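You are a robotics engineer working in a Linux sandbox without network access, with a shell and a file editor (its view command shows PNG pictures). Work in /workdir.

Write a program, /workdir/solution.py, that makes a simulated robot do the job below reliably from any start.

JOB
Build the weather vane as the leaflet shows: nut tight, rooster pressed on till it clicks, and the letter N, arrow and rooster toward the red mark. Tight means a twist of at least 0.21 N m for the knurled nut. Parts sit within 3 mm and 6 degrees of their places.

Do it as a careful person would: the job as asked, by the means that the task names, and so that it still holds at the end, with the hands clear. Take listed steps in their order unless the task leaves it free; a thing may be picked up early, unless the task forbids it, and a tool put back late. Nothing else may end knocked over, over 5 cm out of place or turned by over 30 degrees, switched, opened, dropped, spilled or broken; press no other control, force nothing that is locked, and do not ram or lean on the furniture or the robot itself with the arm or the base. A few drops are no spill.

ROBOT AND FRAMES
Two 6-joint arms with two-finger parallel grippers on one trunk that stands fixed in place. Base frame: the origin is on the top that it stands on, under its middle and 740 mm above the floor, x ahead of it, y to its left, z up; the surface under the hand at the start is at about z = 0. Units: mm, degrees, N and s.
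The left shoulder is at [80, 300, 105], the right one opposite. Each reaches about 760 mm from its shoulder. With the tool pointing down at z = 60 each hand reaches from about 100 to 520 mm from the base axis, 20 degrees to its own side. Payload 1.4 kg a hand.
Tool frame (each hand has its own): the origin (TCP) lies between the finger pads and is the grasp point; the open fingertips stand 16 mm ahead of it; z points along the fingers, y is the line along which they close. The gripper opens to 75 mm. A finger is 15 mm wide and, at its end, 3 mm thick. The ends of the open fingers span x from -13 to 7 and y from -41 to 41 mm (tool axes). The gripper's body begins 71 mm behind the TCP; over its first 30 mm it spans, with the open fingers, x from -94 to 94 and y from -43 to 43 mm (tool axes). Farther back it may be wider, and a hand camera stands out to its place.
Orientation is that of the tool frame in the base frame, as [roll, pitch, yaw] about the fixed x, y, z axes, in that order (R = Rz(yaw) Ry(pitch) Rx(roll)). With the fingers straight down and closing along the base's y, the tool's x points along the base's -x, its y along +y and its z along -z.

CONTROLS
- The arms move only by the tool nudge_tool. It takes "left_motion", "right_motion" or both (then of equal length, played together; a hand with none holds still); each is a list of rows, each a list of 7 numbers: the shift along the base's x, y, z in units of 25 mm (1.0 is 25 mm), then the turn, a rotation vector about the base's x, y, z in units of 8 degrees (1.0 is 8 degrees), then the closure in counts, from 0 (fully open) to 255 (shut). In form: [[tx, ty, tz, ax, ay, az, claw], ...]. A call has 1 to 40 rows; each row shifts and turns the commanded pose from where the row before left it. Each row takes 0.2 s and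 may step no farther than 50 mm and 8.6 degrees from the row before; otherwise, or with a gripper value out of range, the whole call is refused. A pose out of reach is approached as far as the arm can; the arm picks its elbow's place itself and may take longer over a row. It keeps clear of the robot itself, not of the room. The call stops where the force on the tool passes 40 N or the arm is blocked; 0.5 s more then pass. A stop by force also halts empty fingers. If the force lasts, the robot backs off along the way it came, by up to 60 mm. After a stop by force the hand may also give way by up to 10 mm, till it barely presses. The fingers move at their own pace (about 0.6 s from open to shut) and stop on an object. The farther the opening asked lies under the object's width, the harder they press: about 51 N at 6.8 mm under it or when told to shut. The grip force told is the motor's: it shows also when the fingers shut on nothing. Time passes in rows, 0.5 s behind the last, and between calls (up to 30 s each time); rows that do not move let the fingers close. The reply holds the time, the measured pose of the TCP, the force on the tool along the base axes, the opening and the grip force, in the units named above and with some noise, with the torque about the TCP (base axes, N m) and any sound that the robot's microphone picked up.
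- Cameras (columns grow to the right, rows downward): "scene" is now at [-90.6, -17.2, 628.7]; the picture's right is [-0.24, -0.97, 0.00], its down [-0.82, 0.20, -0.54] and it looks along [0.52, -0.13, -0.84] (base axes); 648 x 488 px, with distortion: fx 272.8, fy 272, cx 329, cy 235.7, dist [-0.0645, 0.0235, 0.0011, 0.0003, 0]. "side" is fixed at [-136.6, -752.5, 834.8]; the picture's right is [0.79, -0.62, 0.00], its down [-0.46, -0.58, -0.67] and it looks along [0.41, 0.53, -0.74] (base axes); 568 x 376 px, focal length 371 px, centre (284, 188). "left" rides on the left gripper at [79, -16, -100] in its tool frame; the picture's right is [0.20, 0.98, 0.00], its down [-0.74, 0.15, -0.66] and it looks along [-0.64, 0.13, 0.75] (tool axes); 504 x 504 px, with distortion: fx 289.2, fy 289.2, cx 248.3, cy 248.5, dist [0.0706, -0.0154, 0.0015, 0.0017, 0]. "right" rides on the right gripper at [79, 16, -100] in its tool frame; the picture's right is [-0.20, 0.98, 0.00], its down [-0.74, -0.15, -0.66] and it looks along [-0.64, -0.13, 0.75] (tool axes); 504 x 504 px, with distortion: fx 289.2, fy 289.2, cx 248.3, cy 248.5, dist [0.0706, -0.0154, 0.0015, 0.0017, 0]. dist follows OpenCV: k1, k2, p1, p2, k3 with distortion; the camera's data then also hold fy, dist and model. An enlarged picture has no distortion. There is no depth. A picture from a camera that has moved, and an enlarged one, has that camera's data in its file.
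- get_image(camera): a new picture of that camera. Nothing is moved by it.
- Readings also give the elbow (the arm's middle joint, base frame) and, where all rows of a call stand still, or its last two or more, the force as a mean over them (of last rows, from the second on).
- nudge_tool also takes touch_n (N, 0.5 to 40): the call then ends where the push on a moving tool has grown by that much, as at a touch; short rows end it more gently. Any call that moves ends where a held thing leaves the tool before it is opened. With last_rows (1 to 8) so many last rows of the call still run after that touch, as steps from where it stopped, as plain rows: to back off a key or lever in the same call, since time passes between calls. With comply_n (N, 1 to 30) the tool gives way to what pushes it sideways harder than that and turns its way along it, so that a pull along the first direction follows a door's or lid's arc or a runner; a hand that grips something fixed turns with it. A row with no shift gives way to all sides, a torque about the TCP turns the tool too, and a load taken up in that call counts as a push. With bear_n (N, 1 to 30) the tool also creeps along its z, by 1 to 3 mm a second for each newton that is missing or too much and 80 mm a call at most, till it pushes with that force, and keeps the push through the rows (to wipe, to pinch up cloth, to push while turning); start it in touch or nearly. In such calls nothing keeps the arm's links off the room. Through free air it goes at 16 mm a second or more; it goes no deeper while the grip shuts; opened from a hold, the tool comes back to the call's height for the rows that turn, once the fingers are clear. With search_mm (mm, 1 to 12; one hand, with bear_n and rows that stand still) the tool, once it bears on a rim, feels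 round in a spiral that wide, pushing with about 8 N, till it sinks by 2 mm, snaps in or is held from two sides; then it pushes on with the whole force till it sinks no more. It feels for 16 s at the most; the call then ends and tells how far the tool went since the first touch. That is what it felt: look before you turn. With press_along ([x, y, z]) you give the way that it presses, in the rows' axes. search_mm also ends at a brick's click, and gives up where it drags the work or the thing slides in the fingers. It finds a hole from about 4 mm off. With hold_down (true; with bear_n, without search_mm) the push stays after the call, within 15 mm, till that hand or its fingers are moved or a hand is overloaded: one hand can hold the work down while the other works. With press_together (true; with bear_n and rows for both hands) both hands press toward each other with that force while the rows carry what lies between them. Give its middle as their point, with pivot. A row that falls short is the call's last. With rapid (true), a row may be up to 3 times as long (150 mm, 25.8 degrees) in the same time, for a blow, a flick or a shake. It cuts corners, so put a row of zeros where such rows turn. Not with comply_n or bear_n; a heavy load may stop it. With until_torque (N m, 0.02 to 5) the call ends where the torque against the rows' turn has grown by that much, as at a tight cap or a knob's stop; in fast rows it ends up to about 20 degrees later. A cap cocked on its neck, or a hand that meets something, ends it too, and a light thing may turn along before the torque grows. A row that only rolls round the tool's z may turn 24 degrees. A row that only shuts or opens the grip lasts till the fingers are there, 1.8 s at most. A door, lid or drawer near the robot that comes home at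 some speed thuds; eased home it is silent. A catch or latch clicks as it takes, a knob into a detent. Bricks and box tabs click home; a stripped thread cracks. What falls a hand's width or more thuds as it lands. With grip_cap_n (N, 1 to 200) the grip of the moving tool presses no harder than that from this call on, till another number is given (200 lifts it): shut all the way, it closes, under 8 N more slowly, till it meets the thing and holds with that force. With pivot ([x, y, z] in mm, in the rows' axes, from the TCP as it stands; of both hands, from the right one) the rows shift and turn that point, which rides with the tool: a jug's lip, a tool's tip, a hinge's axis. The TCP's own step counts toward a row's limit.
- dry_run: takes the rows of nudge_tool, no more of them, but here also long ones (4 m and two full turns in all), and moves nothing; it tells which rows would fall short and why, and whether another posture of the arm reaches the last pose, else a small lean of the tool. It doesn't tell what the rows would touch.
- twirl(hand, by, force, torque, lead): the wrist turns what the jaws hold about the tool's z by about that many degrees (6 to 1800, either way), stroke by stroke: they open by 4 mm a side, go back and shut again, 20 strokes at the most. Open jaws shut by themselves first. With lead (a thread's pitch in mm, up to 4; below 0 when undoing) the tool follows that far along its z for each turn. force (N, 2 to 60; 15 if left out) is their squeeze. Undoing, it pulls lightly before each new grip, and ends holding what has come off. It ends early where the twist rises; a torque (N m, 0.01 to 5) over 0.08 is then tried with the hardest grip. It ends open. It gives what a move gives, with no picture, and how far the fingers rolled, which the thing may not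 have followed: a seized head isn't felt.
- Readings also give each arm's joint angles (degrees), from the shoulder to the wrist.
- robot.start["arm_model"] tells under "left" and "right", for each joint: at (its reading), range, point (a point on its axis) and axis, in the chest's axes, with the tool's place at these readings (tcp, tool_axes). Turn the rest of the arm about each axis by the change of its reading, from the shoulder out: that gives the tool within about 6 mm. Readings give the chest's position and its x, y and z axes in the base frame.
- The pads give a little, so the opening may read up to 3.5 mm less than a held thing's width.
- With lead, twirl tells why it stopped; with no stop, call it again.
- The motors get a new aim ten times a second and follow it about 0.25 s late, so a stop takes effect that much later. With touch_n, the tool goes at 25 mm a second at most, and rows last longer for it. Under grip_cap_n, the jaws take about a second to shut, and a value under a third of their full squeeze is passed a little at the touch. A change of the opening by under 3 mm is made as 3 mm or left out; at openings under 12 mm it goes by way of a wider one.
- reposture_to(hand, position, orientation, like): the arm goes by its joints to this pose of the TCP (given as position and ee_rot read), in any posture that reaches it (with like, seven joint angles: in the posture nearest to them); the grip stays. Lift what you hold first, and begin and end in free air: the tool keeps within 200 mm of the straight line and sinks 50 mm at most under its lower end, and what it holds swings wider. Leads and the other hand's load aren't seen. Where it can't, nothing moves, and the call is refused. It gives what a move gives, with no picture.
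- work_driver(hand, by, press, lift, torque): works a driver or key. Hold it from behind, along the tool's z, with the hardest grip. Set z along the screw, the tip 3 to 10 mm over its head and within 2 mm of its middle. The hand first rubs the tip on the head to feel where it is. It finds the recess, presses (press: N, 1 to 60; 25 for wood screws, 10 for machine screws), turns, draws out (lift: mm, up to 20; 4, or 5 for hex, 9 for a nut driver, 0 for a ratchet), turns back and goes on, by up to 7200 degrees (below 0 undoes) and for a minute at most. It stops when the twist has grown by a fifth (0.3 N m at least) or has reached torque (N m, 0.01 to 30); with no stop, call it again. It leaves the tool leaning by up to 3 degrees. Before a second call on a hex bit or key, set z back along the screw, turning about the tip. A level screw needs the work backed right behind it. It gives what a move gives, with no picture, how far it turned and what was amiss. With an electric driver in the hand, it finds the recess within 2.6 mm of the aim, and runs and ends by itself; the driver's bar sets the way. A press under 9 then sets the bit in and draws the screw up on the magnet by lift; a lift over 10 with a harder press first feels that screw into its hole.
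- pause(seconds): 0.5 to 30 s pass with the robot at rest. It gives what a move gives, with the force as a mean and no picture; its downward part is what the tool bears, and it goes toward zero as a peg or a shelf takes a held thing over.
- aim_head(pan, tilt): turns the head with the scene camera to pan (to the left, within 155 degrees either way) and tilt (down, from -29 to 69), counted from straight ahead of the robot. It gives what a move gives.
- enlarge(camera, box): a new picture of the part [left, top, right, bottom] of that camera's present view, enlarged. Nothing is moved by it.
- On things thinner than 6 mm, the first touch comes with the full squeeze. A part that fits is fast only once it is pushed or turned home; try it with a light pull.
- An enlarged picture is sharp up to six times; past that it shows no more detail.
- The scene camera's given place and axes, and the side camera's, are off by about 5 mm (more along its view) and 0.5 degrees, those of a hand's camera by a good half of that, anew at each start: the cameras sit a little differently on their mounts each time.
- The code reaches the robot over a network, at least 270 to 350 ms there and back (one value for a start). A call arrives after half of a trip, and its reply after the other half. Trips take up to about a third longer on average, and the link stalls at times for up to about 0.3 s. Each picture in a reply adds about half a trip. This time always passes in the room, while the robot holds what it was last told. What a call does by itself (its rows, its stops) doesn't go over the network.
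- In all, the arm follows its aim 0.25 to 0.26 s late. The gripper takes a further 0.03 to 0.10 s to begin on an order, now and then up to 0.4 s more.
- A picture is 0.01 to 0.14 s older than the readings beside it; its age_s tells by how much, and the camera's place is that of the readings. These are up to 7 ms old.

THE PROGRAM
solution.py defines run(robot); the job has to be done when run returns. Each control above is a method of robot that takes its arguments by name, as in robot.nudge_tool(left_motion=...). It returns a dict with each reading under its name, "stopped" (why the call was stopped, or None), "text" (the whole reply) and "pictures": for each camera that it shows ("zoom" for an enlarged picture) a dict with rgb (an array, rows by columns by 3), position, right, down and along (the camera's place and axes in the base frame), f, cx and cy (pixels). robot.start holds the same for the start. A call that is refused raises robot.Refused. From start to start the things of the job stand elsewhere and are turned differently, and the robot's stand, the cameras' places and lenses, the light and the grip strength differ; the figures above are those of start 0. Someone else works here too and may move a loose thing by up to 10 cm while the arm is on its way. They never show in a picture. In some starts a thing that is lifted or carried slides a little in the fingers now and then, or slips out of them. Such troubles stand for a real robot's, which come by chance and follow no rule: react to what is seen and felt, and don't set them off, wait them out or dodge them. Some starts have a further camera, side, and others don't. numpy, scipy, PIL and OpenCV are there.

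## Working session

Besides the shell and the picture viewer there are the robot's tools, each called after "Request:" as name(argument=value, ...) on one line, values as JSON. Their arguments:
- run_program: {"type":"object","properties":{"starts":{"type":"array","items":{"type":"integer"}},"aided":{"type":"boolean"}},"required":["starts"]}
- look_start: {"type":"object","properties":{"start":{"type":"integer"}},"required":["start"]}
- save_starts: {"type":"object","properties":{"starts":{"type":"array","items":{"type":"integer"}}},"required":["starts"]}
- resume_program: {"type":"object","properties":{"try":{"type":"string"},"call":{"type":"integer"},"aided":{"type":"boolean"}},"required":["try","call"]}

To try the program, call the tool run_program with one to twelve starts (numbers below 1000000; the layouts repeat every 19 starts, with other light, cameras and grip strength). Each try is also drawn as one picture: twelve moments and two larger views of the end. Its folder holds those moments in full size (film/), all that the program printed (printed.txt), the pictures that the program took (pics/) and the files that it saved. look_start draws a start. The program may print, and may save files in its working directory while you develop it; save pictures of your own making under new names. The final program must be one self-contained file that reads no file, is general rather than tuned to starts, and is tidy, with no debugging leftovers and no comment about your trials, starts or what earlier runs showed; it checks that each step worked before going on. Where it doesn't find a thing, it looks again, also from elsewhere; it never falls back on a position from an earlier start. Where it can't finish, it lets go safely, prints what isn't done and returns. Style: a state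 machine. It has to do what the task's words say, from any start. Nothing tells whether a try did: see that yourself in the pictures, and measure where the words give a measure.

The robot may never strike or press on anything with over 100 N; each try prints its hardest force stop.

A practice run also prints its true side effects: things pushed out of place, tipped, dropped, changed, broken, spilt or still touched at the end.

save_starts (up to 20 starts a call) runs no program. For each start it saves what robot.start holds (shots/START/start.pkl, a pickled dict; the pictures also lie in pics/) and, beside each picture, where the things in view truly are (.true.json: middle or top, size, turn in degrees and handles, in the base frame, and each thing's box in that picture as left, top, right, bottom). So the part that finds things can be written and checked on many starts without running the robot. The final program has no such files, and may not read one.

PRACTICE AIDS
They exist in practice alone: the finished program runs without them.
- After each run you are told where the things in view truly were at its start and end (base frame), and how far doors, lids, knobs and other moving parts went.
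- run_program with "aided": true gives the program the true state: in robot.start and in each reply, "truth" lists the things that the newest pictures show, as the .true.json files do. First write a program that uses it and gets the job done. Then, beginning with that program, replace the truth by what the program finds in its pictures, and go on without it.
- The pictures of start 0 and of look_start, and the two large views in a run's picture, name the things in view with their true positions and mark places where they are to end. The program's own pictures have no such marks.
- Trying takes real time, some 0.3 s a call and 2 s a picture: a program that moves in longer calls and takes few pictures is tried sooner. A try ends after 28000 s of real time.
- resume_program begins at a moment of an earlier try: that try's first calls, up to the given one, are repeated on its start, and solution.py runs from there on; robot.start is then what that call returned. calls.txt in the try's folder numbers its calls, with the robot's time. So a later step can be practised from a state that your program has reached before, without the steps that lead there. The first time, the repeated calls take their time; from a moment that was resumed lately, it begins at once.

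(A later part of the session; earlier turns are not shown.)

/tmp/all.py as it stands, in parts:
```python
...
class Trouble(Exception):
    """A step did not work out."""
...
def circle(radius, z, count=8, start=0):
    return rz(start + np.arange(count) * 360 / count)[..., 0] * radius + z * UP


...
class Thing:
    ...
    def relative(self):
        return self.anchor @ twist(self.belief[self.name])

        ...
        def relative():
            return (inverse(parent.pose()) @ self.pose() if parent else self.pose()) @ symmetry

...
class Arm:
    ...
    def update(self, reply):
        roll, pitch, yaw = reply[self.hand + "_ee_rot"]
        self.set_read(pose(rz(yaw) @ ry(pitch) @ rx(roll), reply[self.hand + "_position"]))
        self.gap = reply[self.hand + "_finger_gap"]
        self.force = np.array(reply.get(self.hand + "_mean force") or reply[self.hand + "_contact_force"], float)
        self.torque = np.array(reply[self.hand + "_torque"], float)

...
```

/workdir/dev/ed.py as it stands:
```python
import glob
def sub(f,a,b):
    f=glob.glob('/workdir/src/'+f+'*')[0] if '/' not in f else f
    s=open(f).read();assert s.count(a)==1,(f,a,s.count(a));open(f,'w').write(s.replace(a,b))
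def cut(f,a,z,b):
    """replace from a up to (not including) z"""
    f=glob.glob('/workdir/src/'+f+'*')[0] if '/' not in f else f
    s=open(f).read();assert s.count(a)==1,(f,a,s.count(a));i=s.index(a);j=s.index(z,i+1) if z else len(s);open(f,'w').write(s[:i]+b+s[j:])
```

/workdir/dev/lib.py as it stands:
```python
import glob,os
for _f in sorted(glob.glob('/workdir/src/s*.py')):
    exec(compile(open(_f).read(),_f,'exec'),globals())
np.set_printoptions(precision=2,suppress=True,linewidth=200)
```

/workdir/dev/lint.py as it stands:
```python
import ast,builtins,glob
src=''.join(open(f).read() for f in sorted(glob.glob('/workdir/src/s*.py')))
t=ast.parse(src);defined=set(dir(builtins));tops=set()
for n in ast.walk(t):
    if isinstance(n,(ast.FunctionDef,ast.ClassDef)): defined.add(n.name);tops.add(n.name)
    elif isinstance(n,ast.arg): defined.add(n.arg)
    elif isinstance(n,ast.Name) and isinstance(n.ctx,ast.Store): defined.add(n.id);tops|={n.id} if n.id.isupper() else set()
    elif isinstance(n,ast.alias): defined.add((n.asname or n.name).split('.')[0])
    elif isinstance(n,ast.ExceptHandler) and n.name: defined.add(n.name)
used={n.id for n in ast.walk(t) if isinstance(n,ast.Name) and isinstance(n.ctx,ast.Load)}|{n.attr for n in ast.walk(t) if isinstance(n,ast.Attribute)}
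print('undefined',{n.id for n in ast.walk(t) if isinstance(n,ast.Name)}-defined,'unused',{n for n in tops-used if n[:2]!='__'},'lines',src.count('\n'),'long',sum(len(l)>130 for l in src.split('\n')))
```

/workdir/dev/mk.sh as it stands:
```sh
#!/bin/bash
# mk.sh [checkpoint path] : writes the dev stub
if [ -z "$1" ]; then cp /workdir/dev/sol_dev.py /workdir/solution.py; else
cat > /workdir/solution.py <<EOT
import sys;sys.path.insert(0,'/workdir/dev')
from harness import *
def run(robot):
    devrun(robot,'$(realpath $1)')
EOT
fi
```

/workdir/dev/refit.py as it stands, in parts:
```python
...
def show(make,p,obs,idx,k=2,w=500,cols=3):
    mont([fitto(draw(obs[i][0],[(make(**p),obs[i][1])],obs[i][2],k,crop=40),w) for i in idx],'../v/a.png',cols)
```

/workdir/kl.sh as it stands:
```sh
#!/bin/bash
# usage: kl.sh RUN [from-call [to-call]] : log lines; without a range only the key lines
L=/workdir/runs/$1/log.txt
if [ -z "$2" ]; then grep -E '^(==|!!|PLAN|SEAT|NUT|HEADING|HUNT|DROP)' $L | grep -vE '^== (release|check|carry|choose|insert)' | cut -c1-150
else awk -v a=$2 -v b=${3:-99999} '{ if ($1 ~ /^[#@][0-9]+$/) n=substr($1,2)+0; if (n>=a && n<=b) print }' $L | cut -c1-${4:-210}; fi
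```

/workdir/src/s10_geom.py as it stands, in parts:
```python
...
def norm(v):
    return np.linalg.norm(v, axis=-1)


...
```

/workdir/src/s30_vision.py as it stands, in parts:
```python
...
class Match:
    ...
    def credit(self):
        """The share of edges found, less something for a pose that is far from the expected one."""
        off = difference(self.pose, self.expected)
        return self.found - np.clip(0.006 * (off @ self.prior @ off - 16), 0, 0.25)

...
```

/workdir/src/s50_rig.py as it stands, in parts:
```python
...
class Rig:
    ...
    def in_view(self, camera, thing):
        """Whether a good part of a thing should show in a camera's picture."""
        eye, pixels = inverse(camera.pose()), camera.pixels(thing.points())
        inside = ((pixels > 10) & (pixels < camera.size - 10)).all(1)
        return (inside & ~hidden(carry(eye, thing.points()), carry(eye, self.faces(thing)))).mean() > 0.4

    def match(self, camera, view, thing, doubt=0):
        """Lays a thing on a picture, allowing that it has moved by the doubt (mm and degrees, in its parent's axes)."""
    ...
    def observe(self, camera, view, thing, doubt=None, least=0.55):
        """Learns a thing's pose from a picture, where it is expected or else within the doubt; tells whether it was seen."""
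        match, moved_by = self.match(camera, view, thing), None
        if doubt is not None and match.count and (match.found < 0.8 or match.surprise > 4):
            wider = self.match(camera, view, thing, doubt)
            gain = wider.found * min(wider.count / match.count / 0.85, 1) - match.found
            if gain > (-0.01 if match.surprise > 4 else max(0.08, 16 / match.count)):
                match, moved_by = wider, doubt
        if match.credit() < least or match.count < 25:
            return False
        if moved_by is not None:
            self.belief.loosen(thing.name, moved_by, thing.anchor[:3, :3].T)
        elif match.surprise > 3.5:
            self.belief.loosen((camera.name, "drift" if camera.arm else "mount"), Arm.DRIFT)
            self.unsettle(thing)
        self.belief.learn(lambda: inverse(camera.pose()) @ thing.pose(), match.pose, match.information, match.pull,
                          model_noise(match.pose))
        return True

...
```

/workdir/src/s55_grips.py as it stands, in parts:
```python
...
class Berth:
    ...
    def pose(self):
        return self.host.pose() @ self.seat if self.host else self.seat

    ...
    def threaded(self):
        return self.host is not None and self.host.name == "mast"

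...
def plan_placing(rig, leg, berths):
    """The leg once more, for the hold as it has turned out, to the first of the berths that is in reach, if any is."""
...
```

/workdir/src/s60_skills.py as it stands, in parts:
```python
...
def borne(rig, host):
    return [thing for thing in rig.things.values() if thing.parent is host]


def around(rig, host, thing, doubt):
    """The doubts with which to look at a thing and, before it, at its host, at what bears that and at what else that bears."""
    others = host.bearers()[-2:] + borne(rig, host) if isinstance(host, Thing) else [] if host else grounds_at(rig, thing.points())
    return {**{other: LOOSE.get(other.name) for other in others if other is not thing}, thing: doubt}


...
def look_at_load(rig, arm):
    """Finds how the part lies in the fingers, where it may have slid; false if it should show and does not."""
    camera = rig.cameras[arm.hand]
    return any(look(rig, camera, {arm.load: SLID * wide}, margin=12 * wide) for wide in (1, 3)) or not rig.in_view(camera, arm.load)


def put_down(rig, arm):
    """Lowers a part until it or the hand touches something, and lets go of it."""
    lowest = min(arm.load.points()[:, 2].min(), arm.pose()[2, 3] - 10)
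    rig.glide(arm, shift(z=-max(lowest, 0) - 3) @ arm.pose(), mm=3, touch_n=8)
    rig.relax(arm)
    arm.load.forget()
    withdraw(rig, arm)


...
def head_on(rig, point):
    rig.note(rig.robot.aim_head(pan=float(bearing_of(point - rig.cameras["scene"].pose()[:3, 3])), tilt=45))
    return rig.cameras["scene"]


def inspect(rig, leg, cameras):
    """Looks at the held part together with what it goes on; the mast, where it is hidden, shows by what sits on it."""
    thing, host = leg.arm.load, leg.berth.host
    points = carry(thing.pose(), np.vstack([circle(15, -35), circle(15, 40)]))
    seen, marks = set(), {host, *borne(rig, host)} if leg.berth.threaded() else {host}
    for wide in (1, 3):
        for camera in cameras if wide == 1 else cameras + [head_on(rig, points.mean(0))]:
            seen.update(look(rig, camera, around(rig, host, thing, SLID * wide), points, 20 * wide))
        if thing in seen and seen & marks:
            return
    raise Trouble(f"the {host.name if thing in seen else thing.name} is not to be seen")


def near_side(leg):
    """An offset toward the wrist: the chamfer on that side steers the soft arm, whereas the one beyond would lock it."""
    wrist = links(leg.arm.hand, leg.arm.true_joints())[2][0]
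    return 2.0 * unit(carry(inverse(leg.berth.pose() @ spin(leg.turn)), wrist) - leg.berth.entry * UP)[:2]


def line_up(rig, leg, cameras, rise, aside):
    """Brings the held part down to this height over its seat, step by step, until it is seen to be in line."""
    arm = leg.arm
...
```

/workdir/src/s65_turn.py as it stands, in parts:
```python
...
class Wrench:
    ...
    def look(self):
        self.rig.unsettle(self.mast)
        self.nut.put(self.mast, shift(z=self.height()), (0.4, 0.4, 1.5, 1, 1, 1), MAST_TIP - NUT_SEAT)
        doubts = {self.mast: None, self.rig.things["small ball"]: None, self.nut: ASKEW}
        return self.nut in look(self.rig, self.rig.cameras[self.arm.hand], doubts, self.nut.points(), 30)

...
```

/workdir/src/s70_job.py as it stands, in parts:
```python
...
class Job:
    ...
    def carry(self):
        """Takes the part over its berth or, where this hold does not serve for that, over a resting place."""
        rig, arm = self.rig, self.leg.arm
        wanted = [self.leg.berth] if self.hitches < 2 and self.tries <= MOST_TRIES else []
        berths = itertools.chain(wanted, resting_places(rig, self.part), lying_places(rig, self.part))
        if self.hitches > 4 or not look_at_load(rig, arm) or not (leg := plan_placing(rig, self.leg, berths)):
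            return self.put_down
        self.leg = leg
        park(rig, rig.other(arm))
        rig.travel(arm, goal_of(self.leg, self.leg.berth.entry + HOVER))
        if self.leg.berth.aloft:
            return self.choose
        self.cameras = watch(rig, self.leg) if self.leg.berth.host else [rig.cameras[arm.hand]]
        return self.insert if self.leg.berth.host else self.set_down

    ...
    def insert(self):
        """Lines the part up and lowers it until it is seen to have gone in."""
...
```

```bash
cd /workdir && ./kl.sh 039_start96 70 86 200; ./kl.sh 039_start96 | grep -E "TROUBLE|HUNT sure"; for s in 98 99 100; do ./kl.sh 039_start$s | grep -E "TROUBLE|HUNT sure|finish"; done
```

```text
 @70 base found 0.73 n474 off[ 0. 0.3 -0.3 -0.1 -0.1 -0.1] sd[0.1 0.7 1.5 0.2 0.2 0.2] cpu0.1
 @70 mast found 0.83 n472 off[ 0.3 0.5 -2.1 -0.3 2.9 -0.2] sd[0.5 0.9 1.6 1.3 2.5 1.2] cpu0.1
SEAT mast [-0.27 0.26 -0.12 0.01 0.13 2.86] mast 2.9
== choose mast call 70 t126 real106
== choose sleeve call 70 t126 real106
== pick sleeve call 70 t126 real106
#71 t145.3 l n20 d[-89.7 406.6 110.1 8.5 -1.5 130.1] c0 -> p[243.9, 454.6, 282.8] F[0.2, 0.1, -0.8] M[0.03, -0.04, -0.01] gap74.9/0 
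PLAN sleeve right tilt 46 w 28 cost 3.6 turn 120 skew 0 -> mast final [ 340. -153. 60.]
#72 t148.1 r n8 d[-95.9 0.4 45.1 -0.3 0.8 -0.2] c175 -> p[218.5, -146.2, 184.3] F[0.8, -1.2, -0.5] M[0.01, 0.05, -0.01] gap23.4/0 
#73 t152.1 r n16 d[ 181.1 -339.6 -103.2 -0.4 15.9 -33.1] c78 -> p[400.8, -485.5, 82.8] F[2.8, -1.5, -0.1] M[0.03, 0.06, -0.01] gap52.5/0 
 @74 sleeve found 0.99 n237 off[-4.6 8.1 2.6 -1.2 -0.6 -0.5] sd[4.7 3.3 4.6 0.7 3.2 0.6] cpu0.1
#75 t155.2 r n8 d[ 37.6 -31.7 -43.9 -1. -0.3 -0.4] c78 -> p[437.2, -517.2, 38.1] F[-1.3, 0.5, 0.5] M[0.04, 0.0, -0.01] gap52.5/0 
 @76 sleeve found 0.97 n237 off[-1.7 1.1 -0. -0.4 -1.6 0.2] sd[0.8 0.9 1.5 0.6 3.1 0.4] cpu0.1
#77 t157.4 r n4 d[ 14.2 -11. -15.8 -0.2 -0.3 -1.9] c78 -> p[451.6, -527.0, 22.5] F[-2.7, 1.0, -0.1] M[0.02, -0.05, 0.03] gap52.5/0 
#78 t158.4 r n1 d[ 0.1 -2.3 0.5 0.1 0.3 -0.5] c78 -> p[452.0, -530.4, 23.4] F[-2.4, -0.1, 0.2] M[-0.01, -0.06, 0.04] gap52.5/0 
#79 t160.2 r n1 d[0. 0. 0. 0. 0. 0.] c255 {'grip_cap_n': 200} -> p[452.1, -531.2, 23.3] F[-0.04, 0.54, 1.08] M[0.01, 0.05, -0.04] gap26.8/53 
#80 t162.5 r n7 d[ 1.8 -2.7 17.7 -0.4 -0.4 -0.4] c255 -> p[453.1, -532.9, 39.0] F[0.4, 0.7, -1.2] M[0.01, 0.02, -0.01] gap26.8/53 
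== carry sleeve call 80 t162 real142
 @81 sleeve found 1.00 n184 off[-0.2 -1.1 -0.2 3.4 -0.6 0.7] sd[0.8 0.8 1.2 1.5 0.8 0.8] cpu0.0
LOAD True [-0.29 -1.24 -1.12 0.92 3.25 -0.45]
PLAN sleeve right tilt 49 w 28 cost 3.1 turn 120 skew None -> mast final [ 340. -153. 60.]
#82 t166.2 r n7 d[-48.5 37.7 58.2 0.1 0. -0. ] c255 -> p[404.8, -495.7, 96.9] F[2.2, -1.5, -0.5] M[-0.02, 0.0, 0.01] gap26.8/52 
#83 t170.5 r n39 d[-67.5 344.9 171.3 -5.1 -2.3 69. ] c255 -> p[424.5, -363.1, 219.0] F[0.2, 0.3, -0.9] M[-0.01, 0.0, -0.05] gap0.0/41 heard: thud | stopped in row 18 (right hand): the held thing left 
!! TROUBLE carry sleeve call 83 Trouble('the sleeve slipped out of the fingers')
== recover sleeve call 83 t170 real150
#84 t171.6 r n1 d[0. 0. 0. 0. 0. 0.] c255 -> p[424.5, -362.9, 218.8] F[0.66, -0.19, 0.47] M[-0.02, 0.04, 0.03] gap0.0/41 
#85 t172.7 l n1 d[ 2. -0.9 0.2 -0. -0.3 -0.2] c0 -> p[245.5, 453.5, 283.1] F[0.8, -1.7, 2.4] M[-0.03, 0.03, 0.03] gap74.9/0 
== choose sleeve call 85 t173 real151
== find sleeve call 85 t173 real151
!! TROUBLE carry sleeve call 83 Trouble('the sleeve slipped out of the fingers')
HUNT sure True [ 496.8 -395.7 0.1] up [-0. 0. 1.] low -0.0
== finish rooster call 566 t1116 real1276
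== finish - call 570 t1123 real1281
!! TROUBLE insert sleeve call 146 Trouble('the mast is not to be seen')
== finish rooster call 602 t1182 real1312
== finish - call 606 t1188 real1316
!! TROUBLE insert E call 355 Trouble('something is in the way of the left hand')
!! TROUBLE insert E call 365 Trouble('something is in the way of the left hand')
!! TROUBLE insert E call 391 Trouble('something is in the way of the left hand')
HUNT sure True [298.9 -12.7 23. ] up [ 1. 0. -0.05] low 7.9
!! TROUBLE carry small ball call 524 Trouble('the small ball slipped out of the fingers')
HUNT sure True [ 432. -450.1 32. ] up [-0. -0. -1.] low 0.2
== finish rooster call 855 t1729 real1822
== finish - call 859 t1735 real1826
```

```bash
cd /workdir && ./kl.sh 039_start100 500 526 190 | grep -v "^ @.*\(base\|holder\|large\|cross\| [NSWE] \|sleeve\)"; ./kl.sh 039_start100 340 400 170 | grep -E "OFF|LOAD|TROUBLE|PLAN|==" 
```

```text
#500 t915.6 l n1 d[ 1.4 -1.9 3.9 -0.6 -0.4 0.1] c255 -> p[261.1, -238.5, 201.7] F[-2.3, 4.2, -2.7] M[-0.05, -0.03, 0.0] gap26.7/57 
#501 t916.8 l n1 d[-0.1 1.6 -2.8 0.4 0.1 0. ] c255 -> p[261.4, -236.2, 196.6] F[1.8, -4.2, 1.9] M[0.0, -0.04, 0.02] gap26.7/57 
 @502 mast found 1.00 n35 off[-0.1 0.1 0.5 0.1 0.1 -0.1] sd[0.4 0.4 3.2 0.5 1. 0.9] cpu0.0
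OFF E [ 0.2 0.4 14.68 0.18 0.14 0.21] grip [-0.14 0.05 0.34 -0.48 -0.58 -0.46]
#504 t920.7 l n6 d[ -0.1 -1.9 -18.5 -0.1 -0. -0.1] c255 {'touch_n': 15} -> p[260.4, -238.2, 181.0] F[0.1, -1.5, 0.1] M[0.05, 0.01, -0.04] gap26.7/57 
OFF E [ 0.4 -2. 1.84 -3.15 1.83 0.74] grip [ 0.02 0.07 0.43 -0.32 -2.48 -0.76]
== release E call 506 t921 real905
#507 t923.5 l n1 d[-0.2 -1.1 1. -0.2 0.1 0. ] c255 -> p[260.5, -238.8, 182.5] F[-0.2, -0.8, -0.1] M[0.03, 0.02, -0.03] gap26.7/57 
#508 t924.8 l n1 d[0. 0. 0. 0. 0. 0.] c120 -> p[261.2, -239.3, 182.8] F[-1.98, 3.03, -1.6] M[0.0, 0.04, -0.05] gap39.7/0 
#509 t926.9 l n6 d[ 0.4 27.7 21.3 -0. 0. 0. ] c120 -> p[262.0, -211.9, 202.4] F[0.6, -3.0, -0.8] M[-0.02, -0.03, 0.02] gap39.7/0 
== check E call 509 t927 real910
 @510 mast found 1.00 n35 off[-0.2 -0. 1. 0.3 0.1 -0.2] sd[0.5 0.5 3.1 0.5 1.2 1.1] cpu0.0
SEAT E [ 0.13 -0.37 -0.52 0.45 -0.08 -0.24] mast -0.2 cross 0.1
== choose E call 510 t927 real911
== choose small ball call 510 t927 real911
== pick small ball call 510 t927 real912
#511 t930.0 l n3 d[ 0.1 16.6 12.8 -0. 0. 0. ] c120 -> p[262.5, -196.8, 216.2] F[2.7, -4.3, 2.5] M[0.03, -0.04, 0.03] gap39.7/0 
#512 t935.9 l n25 d[-17.4 654.8 69.6 5. 11. 130.1] c0 -> p[245.8, 461.0, 286.9] F[0.6, 0.7, 1.3] M[-0.01, -0.04, 0.0] gap74.8/0 
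PLAN small ball right tilt 34 w 40 cost 0.0 turn 105 skew 0 -> mast final [ 335. -256. 161.]
#513 t938.6 r n9 d[ -5. -193.1 -204.3 7. 5.8 -23.8] c37 -> p[248.6, -650.4, 99.1] F[-0.5, 0.2, 1.2] M[0.02, 0.05, 0.0] gap64.0/0 
 @514 small ball found 0.99 n239 off[-2.6 1.6 0.7 -0.4 -0.2 -0.1] sd[3.7 1.8 3.7 0.5 2.6 0.8] cpu0.1
#515 t941.5 r n7 d[ 9.4 -28.2 -46.2 0.1 -0.1 -0.8] c37 -> p[257.9, -676.7, 51.1] F[-0.9, 2.2, 0.4] M[0.02, 0.0, -0.03] gap64.0/0 
 @516 small ball found 0.99 n234 off[ 0.2 0.4 0.2 -0.1 0.6 -0.2] sd[0.6 0.7 1.3 0.4 2.6 0.8] cpu0.0
#517 t943.9 r n4 d[ 6.1 -14.2 -17.7 -0.3 -0.1 0.7] c37 -> p[263.8, -691.5, 32.9] F[0.9, 0.3, 1.1] M[0.04, 0.04, 0.0] gap64.0/0 
#518 t945.0 r n1 d[ 2. -0.1 0.6 -0.1 0.2 0.5] c37 -> p[265.9, -692.2, 34.5] F[0.1, -0.1, -0.4] M[-0.04, 0.02, -0.03] gap64.0/0 
#519 t946.8 r n1 d[0. 0. 0. 0. 0. 0.] c255 {'grip_cap_n': 200} -> p[266.6, -692.2, 34.4] F[-0.58, 0.52, 1.06] M[0.04, 0.03, -0.01] gap37.6/56 
#520 t949.6 r n7 d[ 1.4 -1.8 17.8 -0.4 -0.4 0.1] c255 -> p[267.5, -693.9, 51.1] F[-0.2, 0.8, -0.8] M[-0.01, 0.0, -0.04] gap36.1/57 
== carry small ball call 520 t950 real927
 @521 small ball found 0.24 n215 off[ 0.4 1.9 -8.7 1.5 1.2 2.7] sd[0.8 0.7 1.1 1.5 2.7 1.2] cpu0.1
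 @521 small ball found 0.39 n104 off[ 1.1 3.2 -4.2 9.9 -1.9 3.9] sd[1.1 2.6 2.7 4.2 3.1 2. ] cpu0.1
 @522 small ball found 0.23 n213 off[-0.2 2.3 -6.1 1.8 0.6 2.1] sd[0.8 0.7 1.1 1.5 2.7 1.2] cpu0.0
 @522 small ball found 0.97 n228 off[ -2.3 -14.1 2.6 -1. -5.6 -0.4] sd[ 2.3 7.4 7.5 11.9 5.5 4.9] cpu0.1
LOAD True [ -1.33 0.1 -14.45 -1.92 -0.05 -5.42]
PLAN small ball right tilt 34 w 40 cost 0.1 turn 90 skew None -> mast final [ 335. -256. 161.]
#523 t954.6 r n7 d[-21.7 42.9 69. 0. -0. 0. ] c255 -> p[245.6, -651.8, 118.8] F[0.2, -1.9, -1.8] M[-0.05, -0.01, -0.02] gap36.1/57 
#524 t961.1 r n40 d[ 91.5 401.1 183.3 -0.4 2.7 68.2] c255 -> p[379.5, -379.5, 275.1] F[0.6, -0.8, -1.1] M[0.01, 0.04, 0.03] gap0.0/44 heard: thud | stopped in row 29 (right hand): the held t
!! TROUBLE carry small ball call 524 Trouble('the small ball slipped out of the fingers')
== recover small ball call 524 t961 real938
#525 t962.2 r n1 d[0. 0. 0. 0. 0. 0.] c255 -> p[379.6, -379.7, 274.9] F[0.01, 0.08, 0.14] M[0.01, -0.02, 0.02] gap0.0/44 
#526 t963.5 l n2 d[ 0.6 3.4 0.9 0.2 -0.2 -0.3] c0 -> p[246.1, 464.4, 286.8] F[0.1, -0.8, -3.2] M[0.02, 0.01, 0.0] gap74.8/0 
== choose small ball call 526 t964 real940
== find small ball call 526 t964 real940
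== carry E call 347 t634 real607
LOAD True [-1.54 0.44 -0.2 0.05 -0.11 0.41]
PLAN E left tilt 28 w 6 cost 0.1 turn 0 skew None -> holder rest [325. -68. 43.]
== insert E call 351 t640 real615
OFF E [-0.57 0.88 26.4 0.04 -0.13 -0.26] grip [ 0.01 0.13 -0.04 -0.13 -0.08 -0.16]
!! TROUBLE insert E call 355 Trouble('something is in the way of the left hand')
== recover E call 355 t646 real620
== carry E call 357 t649 real623
LOAD True [-1.66 0.63 -0.05 0.07 -0.24 0.84]
PLAN E left tilt 27 w 6 cost 0.1 turn 0 skew None -> holder rest [326. -68. 43.]
== insert E call 361 t657 real630
OFF E [ 0.44 1.97 27.89 0.18 -0.22 0.05] grip [ 0.08 0.02 -0.1 -0.05 -0.05 -0.05]
!! TROUBLE insert E call 365 Trouble('something is in the way of the left hand')
== recover E call 365 t662 real636
== carry E call 367 t665 real639
LOAD True [-1.76 0.67 0.04 0.11 -0.3 0.98]
PLAN E left tilt 27 w 6 cost 0.1 turn 0 skew None -> holder rest [326. -68. 43.]
== insert E call 372 t679 real652
OFF E [ 2.47 -0.49 11.56 -0.51 -23.36 2.45] grip [ 13.04 0.59 12.04 -1.14 -23.17 -1.92]
OFF E [-9.48 -2.96 12.26 1.25 -2.9 -0.07] grip [ 13.14 0.43 11.86 -0.96 -23.39 -1.5 ]
OFF E [-11.51 -3.63 12.35 1.78 -2.09 -0.26] grip [ 13.18 0.37 11.78 -0.94 -23.44 -1.33]
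!! TROUBLE insert E call 391 Trouble('something is in the way of the left hand')
== recover E call 391 t700 real693
== carry E call 394 t706 real701
LOAD True [ 2.17 1.29 -14.21 0.11 -23.78 2.43]
== put_down E call 395 t706 real706
== choose E call 399 t718 real715
== find E call 399 t718 real715
```

```bash
cd /workdir && cat src/s30_vision.py | sed -n 100,226p
```

```text
        seen = carry(where, self.points)
        at = dot(self.view.project(seen) - self.pixels, self.normals)
        misses = self.offsets - at[:, None]
        votes = self.strength * np.exp(-0.5 * (misses / spread) ** 2)
        total = votes.sum(1)
        lateral = self.normals * self.view.focal / seen[:, 2:]
        slope = np.c_[lateral, -dot(lateral, seen[:, :2]) / seen[:, 2]]
        return (dot(votes, misses) / (total + 1e-12), total / (total + 0.3),
                np.c_[slope, np.cross(seen - where[:3, 3], slope) * DEG])

    def support(self, where):
        """The share of edge points that have an edge of the picture right at them; inner edges count for less."""
        at = dot(self.view.project(carry(where, self.points)) - self.pixels, self.normals)
        close = np.abs(self.offsets - at[:, None]) < max(1.2, 0.4 * self.scale)
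        return float(np.average((self.strength * close).max(1) > 0.25, weights=np.where(self.outer, 1, 0.3)))


def best_shift(view, edges, reach):
    """The shift in pixels, up to reach, that lays the edges best on those of the picture, and its score."""
    if len(edges.pixels) < 10:
        return np.zeros(2), 0.0
    stride = int(np.clip(reach / 15, 1, 4))
    span = int(reach / stride) + 1
    bins = np.round(np.arctan2(edges.normals[:, 1], edges.normals[:, 0]) / DEG / 15).astype(int) % 12
    score = np.zeros((2 * span + 1, 2 * span + 1), np.float32)
    for k in np.unique(bins):
        response = np.pad(view.responses(stride)[k], span + 1)
        for x, y in np.round(edges.pixels[bins == k] / stride).astype(int) + 1:
            score += response[y:y + 2 * span + 1, x:x + 2 * span + 1]
    off = np.linspace(-1, 1, 2 * span + 1) ** 2
    score *= 1 - 0.1 * (off[:, None] + off)
    y, x = np.unravel_index(score.argmax(), score.shape)
    return (np.array([x, y]) - span) * float(stride), float(score.max()) / (len(edges.pixels) + 10)


def model_noise(where):
    """Covariance of the errors that remain when a shape fits a picture, for its pose in the camera's frame."""
    noise = np.diag(np.square([0.12, 0.12, 0.12, 0.15, 0.15, 0.15]))
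    noise[:3, :3] += np.outer(where[:3, 3], where[:3, 3]) * 0.004 ** 2
    return noise


class Match:
    """A shape laid on a picture's edges, given its expected pose in the camera's frame and that pose's covariance.

    The result is the pose, the share of edges found, and what the picture tells (information and pull) about it.
    """

    def __init__(self, view, shape, expected, covariance, faces, worth=25):
        self.view, self.shape, self.expected, self.covariance, self.faces = view, shape, expected, covariance, faces
        self.worth, self.prior = worth, np.linalg.inv(covariance)
        self.pose, self.found, self.count = expected, 0.0, 0
        self.information, self.pull = np.zeros((6, 6)), np.zeros(6)
        edges = Edges(view, shape, expected, faces)
        self.unhidden = edges.unhidden
        if len(edges.points) < 10:
            return
        results = [self.refine(*start) for start in self.starts(edges)]
        most = max(result[3] for result in results)
        best = max(results, key=lambda result: result[0] * min(result[3] / (0.85 * most + 1), 1))
        _, self.pose, self.found, self.count, self.information, self.pull = best

    def credit(self):
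        """The share of edges found, less something for a pose that is far from the expected one."""
        off = difference(self.pose, self.expected)
        return self.found - np.clip(0.006 * (off @ self.prior @ off - 16), 0, 0.25)

    def distance(self, covariance):
        """By how many standard deviations what was seen differs from the expected pose, were this its covariance."""
        drive = self.pull + self.information @ difference(self.pose, self.expected)
        step = np.linalg.solve(self.information + np.linalg.inv(covariance), drive)
        free = np.linalg.solve(self.information + self.prior, drive)
        return float(np.sqrt(max(drive @ (free - step) + free @ self.prior @ free, 0)))

    def starts(self, edges):
        """Poses to begin from, each with the search distance that it needs."""
        arms = carry(self.expected, edges.points) - self.expected[:3, 3]
        middle = arms.mean(0)
        sight = unit(middle + self.expected[:3, 3])
        across = np.linalg.svd(sight[None])[2][1:]
        motion = np.c_[across, np.cross(middle, across) * DEG]
        spread = motion @ self.covariance @ motion.T
        gain = self.covariance @ motion.T @ np.linalg.inv(spread + 0.1 * np.eye(2))
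        rest = self.covariance - gain @ motion @ self.covariance
        depth = np.sqrt(sight @ rest[:3, :3] @ sight)
        size = np.percentile(norm(arms - middle), 90)
        values, axes = np.linalg.eigh(rest[3:, 3:])
        sway = 0 if self.shape.round and abs(axes[:, 2] @ self.expected[:3, 2]) > 0.9 else np.sqrt(values[2]) * DEG * size
        reach = 3 * np.sqrt(np.linalg.eigvalsh(spread)[1])
        zoom = depth * size / norm(self.expected[:3, 3])
        if max(reach, 3 * sway) < 2.5:
            return [(self.expected, 2.5)]
        count = int(min(2.5 * sway / max(2, size / 25), 12))
        trials = []
        for share in np.linspace(-2.5, 2.5, 2 * count + 1) if count else [0]:
            guess = moved(self.expected, rest[:, 3:] @ axes[:, 2] / np.sqrt(values[2]) * share)
            pixels, score = best_shift(self.view, Edges(self.view, self.shape, guess, self.faces, 200),
                                       min(max(reach, 2) * edges.scale, 200))
            pixel = self.view.project(middle + self.expected[:3, 3])
            step = (self.view.ray(pixel + pixels) - self.view.ray(pixel)) * (middle + self.expected[:3, 3])[2]
            trials.append((score * (1 - 0.01 * share ** 2), moved(guess, gain @ across @ step)))
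        trials.sort(key=lambda trial: -trial[0])
        reach = float(np.clip(2 + 2 * zoom + min(sway, 1.5), 2.5, 8))
        return [(where, reach) for _, where in trials[:2] + [(0, self.expected)]]

    def refine(self, where, reach):
        found, total, drive = 0.0, np.zeros((6, 6)), np.zeros(6)
        for reach in (reach, (reach + 1) / 2, 1.2):
            edges = Edges(self.view, self.shape, where, self.faces)
            if len(edges.points) < 10:
                return -1.0, where, 0.0, 0, total, drive
            pixels = float(np.clip(reach * edges.scale, 3, 40))
            edges.search(pixels)
            for share in (0.6, 0.45, 0.45, 0.3, 0.3, 0.2, 0.2):
                miss, weight, slope = edges.pull(where, max(pixels * share, 0.8))
                weight = weight * min(1, self.worth / (weight.sum() + 1e-9)) / np.hypot(0.4, 0.12 * edges.scale) ** 2
                total, drive = slope.T @ (slope * weight[:, None]), slope.T @ (weight * miss)
                # Blur and glare make a thing look stouter or slimmer all round, which says nothing about its distance.
                link, stout = slope.T @ (weight * edges.outer), weight @ edges.outer + np.hypot(0.4, 0.1 * edges.scale) ** -2
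                total, drive = total - np.outer(link, link) / stout, drive - link * ((weight * miss) @ edges.outer) / stout
                step = np.linalg.solve(total + self.prior, drive + self.prior @ difference(self.expected, where))
                where, drive = moved(where, step), drive - total @ step
            found = edges.support(where)
        off = difference(where, self.expected)
        return found - 0.003 * off @ self.prior @ off, where, found, len(edges.points), total, drive
```

```bash
cd /workdir && ./kl.sh 039_start100 347 392 175 | grep -vE "^ @.*(base|holder|large|cross| [NSW] |sleeve|mast|rooster)"
```

```text
#347 t633.6 l n8 d[ 0.5 -0.5 29.6 0. -0.3 -0.1] c255 -> p[240.5, -55.7, 80.4] F[0.2, -1.1, -2.0] M[-0.01, 0.03, -0.02] gap5.0/58 
== carry E call 347 t634 real607
 @348 E found 0.89 n236 off[ 0.3 -0.7 -1.6 -0.1 0.4 -0.4] sd[0.8 0.8 1.3 1.5 0.8 0.8] cpu0.1
LOAD True [-1.54 0.44 -0.2 0.05 -0.11 0.41]
PLAN E left tilt 28 w 6 cost 0.1 turn 0 skew None -> holder rest [325. -68. 43.]
#349 t636.0 l n4 d[ 2.4 16.4 30.8 -0.1 0. 0. ] c255 -> p[243.4, -39.0, 111.3] F[0.8, -3.1, -0.7] M[-0.01, -0.04, 0.03] gap5.0/57 
#350 t640.5 l n18 d[ 89.6 -19.5 -16.8 3.5 -3.7 74.1] c255 -> p[331.7, -57.5, 97.3] F[0.0, -0.5, 0.2] M[0.03, -0.01, -0.01] gap5.0/57 
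== insert E call 351 t640 real615
 @353 E found 0.56 n236 off[ 0.3 0.1 -0.1 -0.2 0.3 -0. ] sd[0.2 0.3 0.9 0.5 0.3 0.3] cpu0.0
 @353 E found 0.58 n153 off[ 1.9 0.1 -9.4 22. 7. 1.4] sd[0.7 2.5 2.6 4. 1.6 1.6] cpu0.1
OFF E [-0.57 0.88 26.4 0.04 -0.13 -0.26] grip [ 0.01 0.13 -0.04 -0.13 -0.08 -0.16]
#354 t645.2 l n2 d[-0.2 -0.8 -9.4 0. 0.1 0.3] c255 -> p[332.0, -58.0, 93.5] F[-0.8, 0.2, 12.5] M[0.09, 0.03, 0.04] gap5.0/57 
#355 t646.5 l n2 d[ 0.6 -0.9 -5.7 0.2 0.3 0.4] c255 -> p[332.2, -58.1, 92.1] F[-5.1, 2.0, 18.5] M[0.16, 0.03, 0.05] gap5.0/57 
!! TROUBLE insert E call 355 Trouble('something is in the way of the left hand')
== recover E call 355 t646 real620
#356 t647.6 r n1 d[-0. -0.7 0.2 -0.1 -0.2 -0.3] c0 -> p[256.7, -458.0, 301.8] F[0.5, -0.1, -0.1] M[0.0, -0.02, 0.01] gap75.0/0 
#357 t649.1 l n3 d[-1.2 1.5 10. -0.6 -0.6 -0.6] c255 -> p[331.6, -58.0, 93.8] F[-0.9, -1.8, 6.3] M[0.08, -0.04, 0.0] gap5.0/57 
== carry E call 357 t649 real623
 @358 E found 0.58 n236 off[ 0.1 0.1 -0.2 -0.1 0.3 -0.2] sd[0.2 0.3 0.9 0.5 0.3 0.2] cpu0.0
 @358 E found 0.61 n164 off[ 1.3 7.2 -8.5 2.2 4.3 1.2] sd[0.7 2.5 2.6 4. 1.6 1.6] cpu0.1
LOAD True [-1.66 0.63 -0.05 0.07 -0.24 0.84]
PLAN E left tilt 27 w 6 cost 0.1 turn 0 skew None -> holder rest [326. -68. 43.]
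#359 t651.5 l n4 d[-11.8 5.9 24.7 0. -0. 0. ] c255 -> p[319.7, -52.4, 113.1] F[0.5, -0.7, -0.8] M[-0.08, -0.04, -0.03] gap5.0/57 
#360 t653.2 l n4 d[ 13.5 -6.8 -17.5 0.7 0.2 0.1] c255 -> p[333.4, -57.7, 99.5] F[-0.1, 0.0, 2.1] M[0.02, 0.01, 0.03] gap5.0/57 
#361 t657.4 r n16 d[-12.7 260.2 -95.1 -1.4 13.1 99.8] c0 -> p[243.5, -197.9, 206.5] F[1.3, -0.5, 1.2] M[0.02, 0.0, -0.02] gap75.0/0 
== insert E call 361 t657 real630
 @362 E found 0.13 n279 off[ 3.5 -0.2 3.8 -0.8 -0.4 -1.5] sd[0.9 0.9 2. 0.4 0.4 0.5] cpu0.0
 @362 E found 0.15 n278 off[ 3. 1.1 -0.1 -4.1 -0.1 -3.3] sd[2.6 2.6 2.2 1.8 1.8 3.8] cpu0.1
 @363 E found 0.57 n236 off[ 0.1 0. -0.1 -0.1 0.1 0. ] sd[0.1 0.3 0.8 0.5 0.2 0.2] cpu0.0
 @363 E found 0.56 n215 off[1.1 5.7 0.5 0.6 2.5 3.7] sd[0.7 2.5 2.6 4. 1.6 1.6] cpu0.1
OFF E [ 0.44 1.97 27.89 0.18 -0.22 0.05] grip [ 0.08 0.02 -0.1 -0.05 -0.05 -0.05]
#364 t660.6 l n3 d[ -1.6 -1.4 -10.9 -0.1 0.3 -0. ] c255 -> p[332.2, -58.1, 93.6] F[-0.9, -0.3, 11.3] M[0.09, 0.03, 0.08] gap5.0/57 
#365 t661.9 l n2 d[ 0.7 -1.3 -5.9 -0. 0.7 0.1] c255 -> p[332.7, -58.4, 92.3] F[-5.8, 4.4, 17.1] M[0.16, 0.01, -0.01] gap5.0/57 
!! TROUBLE insert E call 365 Trouble('something is in the way of the left hand')
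== recover E call 365 t662 real636
#366 t663.1 r n1 d[-0.6 -0.1 -0.3 0.3 0.1 -0.5] c0 -> p[242.8, -197.8, 206.7] F[2.0, -0.6, 2.0] M[0.01, -0.01, 0.02] gap75.0/0 
#367 t664.6 l n3 d[-0.8 2.3 10.3 0.4 -0.9 -0.1] c255 -> p[332.0, -59.1, 94.4] F[-2.7, 3.7, 1.5] M[0.02, -0.03, -0.01] gap5.0/57 
== carry E call 367 t665 real639
 @368 E found 0.59 n236 off[ 0. 0.1 -0. -0. 0.2 0. ] sd[0.1 0.3 0.8 0.4 0.2 0.2] cpu0.0
 @368 E found 0.58 n160 off[ 1.3 5.9 -7. 5.5 4.5 2.5] sd[0.7 2.5 2.6 4. 1.6 1.6] cpu0.1
LOAD True [-1.76 0.67 0.04 0.11 -0.3 0.98]
PLAN E left tilt 27 w 6 cost 0.1 turn 0 skew None -> holder rest [326. -68. 43.]
#369 t669.4 r n16 d[ 13.4 -259.6 95.1 1.3 -12.5 -99. ] c0 -> p[256.4, -456.9, 302.4] F[-0.9, 1.8, 1.1] M[0.0, -0.02, -0.02] gap75.0/0 
#370 t671.0 l n3 d[-8.7 4.1 18.6 0. -0. 0. ] c255 -> p[323.1, -55.6, 109.5] F[2.1, -3.6, 0.6] M[-0.02, -0.01, -0.01] gap5.0/57 
#371 t675.1 l n16 d[ 7.6 -4.2 -14.2 -4.2 3. -59.7] c255 -> p[329.8, -58.3, 96.7] F[3.5, -2.2, 1.0] M[0.03, 0.07, 0.03] gap5.0/57 
#372 t679.4 r n16 d[-94.3 369.1 -95.8 10.8 9.9 56. ] c0 -> p[162.2, -90.3, 205.7] F[-0.3, 0.0, 0.1] M[-0.03, 0.01, -0.02] gap75.0/0 
== insert E call 372 t679 real652
 @373 E found 0.15 n255 off[ 2. -0.1 3. -0.2 0.1 -0.4] sd[1.6 1.5 2.1 0.4 0.4 0.5] cpu0.0
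 @373 E found 0.19 n262 off[ 4.1 -0.6 3.5 -3.1 1.1 -4.3] sd[2.9 2.8 2.3 1.5 1.9 3.9] cpu0.1
 @374 E found 0.52 n236 off[ 0.1 0.1 -0.3 -0.1 -0.1 -0. ] sd[0.1 0.2 0.8 0.4 0.2 0.2] cpu0.0
 @374 E found 0.54 n152 off[ 1.2 6.2 -3. 1.5 3.3 3. ] sd[0.7 2.5 2.6 4. 1.6 1.6] cpu0.1
 @376 E found 0.13 n246 off[ 1.3 0.9 0.9 -0.1 -0.1 -0.4] sd[0.8 0.8 1.5 0.3 0.3 0.5] cpu0.1
 @376 E found 0.84 n419 off[ -5.3 -12.2 4.5 0.4 -8. -22.4] sd[ 7.5 7.2 3.1 4.5 5.6 11.5] cpu0.1
 @377 E found 0.69 n354 off[ 0.7 -0.9 0.1 0.3 2.8 -1.4] sd[1.2 0.8 0.8 0.4 1. 0.8] cpu0.1
 @377 E found 0.69 n332 off[ 0.8 2.7 -14.4 -1.6 4.6 -1.7] sd[ 2.5 7.5 7.5 11.8 4.9 4.8] cpu0.1
OFF E [ 2.47 -0.49 11.56 -0.51 -23.36 2.45] grip [ 13.04 0.59 12.04 -1.14 -23.17 -1.92]
#379 t687.4 l n7 d[-4.3 -3.2 -0.2 23.2 2.1 -3. ] c255 -> p[326.7, -61.1, 96.9] F[-1.6, 3.3, 0.5] M[-0.14, 0.01, 0.0] gap5.0/57 
#380 t688.6 l n2 d[-0.9 -1.8 -0.8 2.9 1.1 -0.5] c255 -> p[326.1, -60.3, 96.3] F[-1.3, 3.6, 4.0] M[-0.34, -0.01, 0.02] gap5.0/57 
#381 t690.0 l n2 d[-0.3 -2.6 -0.2 2.3 1.3 -0.4] c255 -> p[325.8, -59.7, 96.0] F[2.4, -1.8, 10.5] M[-0.06, 0.02, 0.02] gap5.0/57 
 @382 E found 0.86 n414 off[-1. 1.6 0. -0.1 -0.8 -0.1] sd[1.5 1.5 1.9 0.4 0.5 0.4] cpu0.1
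 @383 E found 0.84 n353 off[-0.3 -0. -0.2 -0.1 -0.1 -0. ] sd[0.2 0.3 0.7 0.3 0.3 0.3] cpu0.0
OFF E [-9.48 -2.96 12.26 1.25 -2.9 -0.07] grip [ 13.14 0.43 11.86 -0.96 -23.39 -1.5 ]
#384 t692.7 l n2 d[-1.6 -0.5 1.5 2.7 1.5 0.1] c255 -> p[325.1, -59.1, 96.0] F[3.6, -2.8, 11.6] M[-0.08, 0.07, 0.07] gap5.0/57 
#385 t694.0 l n2 d[-0.7 -2.1 1.5 2.3 1.8 0.2] c255 -> p[324.4, -58.6, 95.7] F[1.7, 1.7, 8.9] M[-0.39, -0.09, 0.06] gap5.0/57 
#386 t695.3 l n2 d[ 0. -2.6 1.8 1.9 1.8 0.1] c255 -> p[324.1, -58.4, 95.2] F[-2.3, 5.8, 7.6] M[-0.49, -0.07, 0.05] gap5.0/57 
 @387 E found 0.87 n420 off[-0.1 1.1 -0.2 -0.1 -0.3 0. ] sd[0.4 0.6 1.5 0.3 0.3 0.2] cpu0.0
 @388 E found 0.84 n351 off[-0.1 -0. -0.1 -0.1 0. 0. ] sd[0.2 0.3 0.7 0.2 0.2 0.2] cpu0.0
OFF E [-11.51 -3.63 12.35 1.78 -2.09 -0.26] grip [ 13.18 0.37 11.78 -0.94 -23.44 -1.33]
#389 t698.0 l n2 d[-0.3 -1.9 1.8 1.8 1.9 0.3] c255 -> p[324.0, -57.5, 95.2] F[-1.3, 3.6, 10.4] M[-0.15, -0.09, 0.04] gap5.0/57 
#390 t699.3 l n2 d[ 0.2 -3.7 1.8 1.6 1.8 0.3] c255 -> p[323.7, -57.5, 95.1] F[2.3, -2.5, 15.5] M[0.0, -0.04, 0.02] gap5.0/58 
#391 t700.5 l n2 d[ 0.5 -3.7 1.9 1.9 2. 0.3] c255 -> p[323.9, -57.1, 94.9] F[2.2, -2.1, 16.6] M[0.02, -0.06, 0.01] gap5.0/57 
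!! TROUBLE insert E call 391 Trouble('something is in the way of the left hand')
== recover E call 391 t700 real693
#392 t701.8 r n2 d[-0.1 -2.6 -0.7 0.2 0.3 0.2] c0 -> p[161.6, -91.2, 205.0] F[-0.5, 1.3, 1.8] M[-0.02, 0.05, 0.02] gap75.0/0 
```

```bash
cd /workdir && cat dev/st1.py; python3 dev/st1.py 2>&1 | tail -30
```

```text
import sys,re,glob,collections,numpy as np
rows=[]
for f in sorted(glob.glob('runs/03[2-9]*/log.txt')+glob.glob('runs/0[4-9]*/log.txt')+glob.glob('runs/1*/log.txt')):
    if '033_' in f or '034_start41' in f: continue
    state=part=None;best={}
    for l in open(f):
        m=re.match(r'== (\w+) (.*?) call',l)
        if m: state,part=m.groups()
        m=re.match(r' @(\d+) (.*?) +found ([\d.]+) n(\d+).*sd\[(.*)\]',l)
        if m and state in('insert','carry','set_down') and m.group(2)==part:
            k=(f.split('/')[1],int(m.group(1)),part,state);sd=np.array(m.group(5).split(),float)
            if k not in best: best[k]=[0,int(m.group(4))]
            best[k][0]=max(best[k][0],float(m.group(3)))
    rows+=[(k,v) for k,v in best.items()]
f=np.array([v[0] for k,v in rows if v[1]>=25])
print(len(f),np.histogram(f,[0,.3,.4,.5,.55,.6,.65,.7,.75,.8,.9,1.01])[0])
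d=collections.defaultdict(list)
for k,v in rows:
    if v[0]<0.68 and v[1]>=25: d[k[0],k[2]].append('%d:%.2f/%d'%(k[1],v[0],v[1]))
for k,v in d.items(): print(k,' '.join(v)[:170])
1094 [  3   2   2   4   4   2  23  39 118 574 323]
('032_start38', 'W') 417:0.67/348
('032_start39', 'S') 188:0.65/341 189:0.66/233 192:0.62/302
('032_start39', 'W') 258:0.65/283
('032_start40', 'W') 401:0.66/260 406:0.65/258
('034_start42', 'cross') 306:0.67/318
('034_start42', 'S') 410:0.67/185
('034_start42', 'W') 577:0.38/195 578:0.44/192
('039_start100', 'mast') 65:0.53/238 66:0.51/238
('039_start100', 'S') 258:0.65/256
('039_start100', 'W') 323:0.59/359 329:0.66/335
('039_start100', 'E') 353:0.58/236 358:0.61/236 362:0.15/279 363:0.57/236 368:0.59/236 373:0.19/255 374:0.54/236
('039_start100', 'small ball') 521:0.39/215
('039_start96', 'S') 191:0.66/328 196:0.66/311
('039_start96', 'E') 272:0.44/397
('039_start98', 'N') 217:0.52/401 218:0.67/399 223:0.28/387
('039_start99', 'W') 303:0.67/175
```

```bash
cd /workdir && cp -r src src_bak6 && cat > /tmp/e.py <<'EOF'
import sys;sys.path.insert(0,'/workdir/dev')
from ed import *
sub('s50','''        if match.credit() < least or match.count < 25:
''','''        if match.credit() < (0.63 if isinstance(thing.parent, Arm) else least) or match.count < 25:
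''')
cut('s60','def inspect(','def near_side','''def inspect(rig, leg, cameras):
    """Looks at the held part together with what it goes on, and more widely if either fails to show.

    The mast, which cannot have been moved, may be hidden or show only by what sits on it.
    """
    thing, host = leg.arm.load, leg.berth.host
    points = carry(thing.pose(), np.vstack([circle(15, -35), circle(15, 40)]))
    seen, marks, missed = set(), {host, *borne(rig, host)} if leg.berth.threaded() else {host}, False
    for wide in (1, 3):
        for camera in cameras if wide == 1 else cameras + [head_on(rig, points.mean(0))]:
            shown = look(rig, camera, around(rig, host, thing, SLID * wide), points, 20 * wide)
            missed |= thing not in shown and rig.in_view(camera, thing)
            seen.update(shown)
        if thing in seen and seen & marks and not missed:
            return
    for needed in [thing] if leg.berth.threaded() else [thing, host]:
        if needed not in seen:
            raise Trouble(f"the {needed.name} is not to be seen")


''')
sub('s70','''        if self.hitches > 4 or not look_at_load(rig, arm) or not (leg := plan_placing(rig, self.leg, berths)):
            return self.put_down
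''','''        if self.hitches > 4 or not look_at_load(rig, arm) or not self.hitches and at_fingertips(self.leg):
            return self.put_down
        if not (leg := plan_placing(rig, self.leg, berths)):
            return self.put_down
''')
sub('s60','''def put_down(rig, arm):''','''def at_fingertips(leg):
    """Whether a round part has slid so far that the fingers no longer reach round it."""
    return leg.arm.load.shape.round and norm((leg.arm.load.relative() @ leg.hold.tool)[:3, 3]) > 8


def put_down(rig, arm):''')
EOF
python3 /tmp/e.py && python3 dev/lint.py && grep -n "round" src/s20_shape.py src/s25_parts.py | head; dev/mk.sh; cat solution.py
```

```text
undefined set() unused set() lines 2911 long 11
src/s20_shape.py:78:    def __init__(self, step=1.5, round=False):
src/s20_shape.py:79:        self.step, self.round = step, round
src/s20_shape.py:92:        count = max(1, int(round(length / self.step)))
src/s20_shape.py:192:        return points[np.unique(np.round(points / spacing), axis=0, return_index=True)[1]]
import sys;sys.path.insert(0,'/workdir/dev')
from harness import *
def run(robot):
    devrun(robot)
```

```bash
cd /workdir && python3 - <<'EOF'
import sys;sys.path.insert(0,'dev')
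from lib import *
print({n:(s.round,bool(s.sphere)) for n,s in SHAPES.items()})
EOF
```

```text
{'base': (False, False), 'holder': (False, False), 'mast': (False, False), 'cross': (False, False), 'sleeve': (True, False), 'large ball': (True, True), 'small ball': (True, True), 'nut': (True, False), 'arrow': (False, False), 'rooster': (False, False), 'S': (False, False), 'N': (False, False), 'W': (False, False), 'E': (False, False), 'can': (False, False), 'leaflet': (False, False), 'stand': (False, False)}
```

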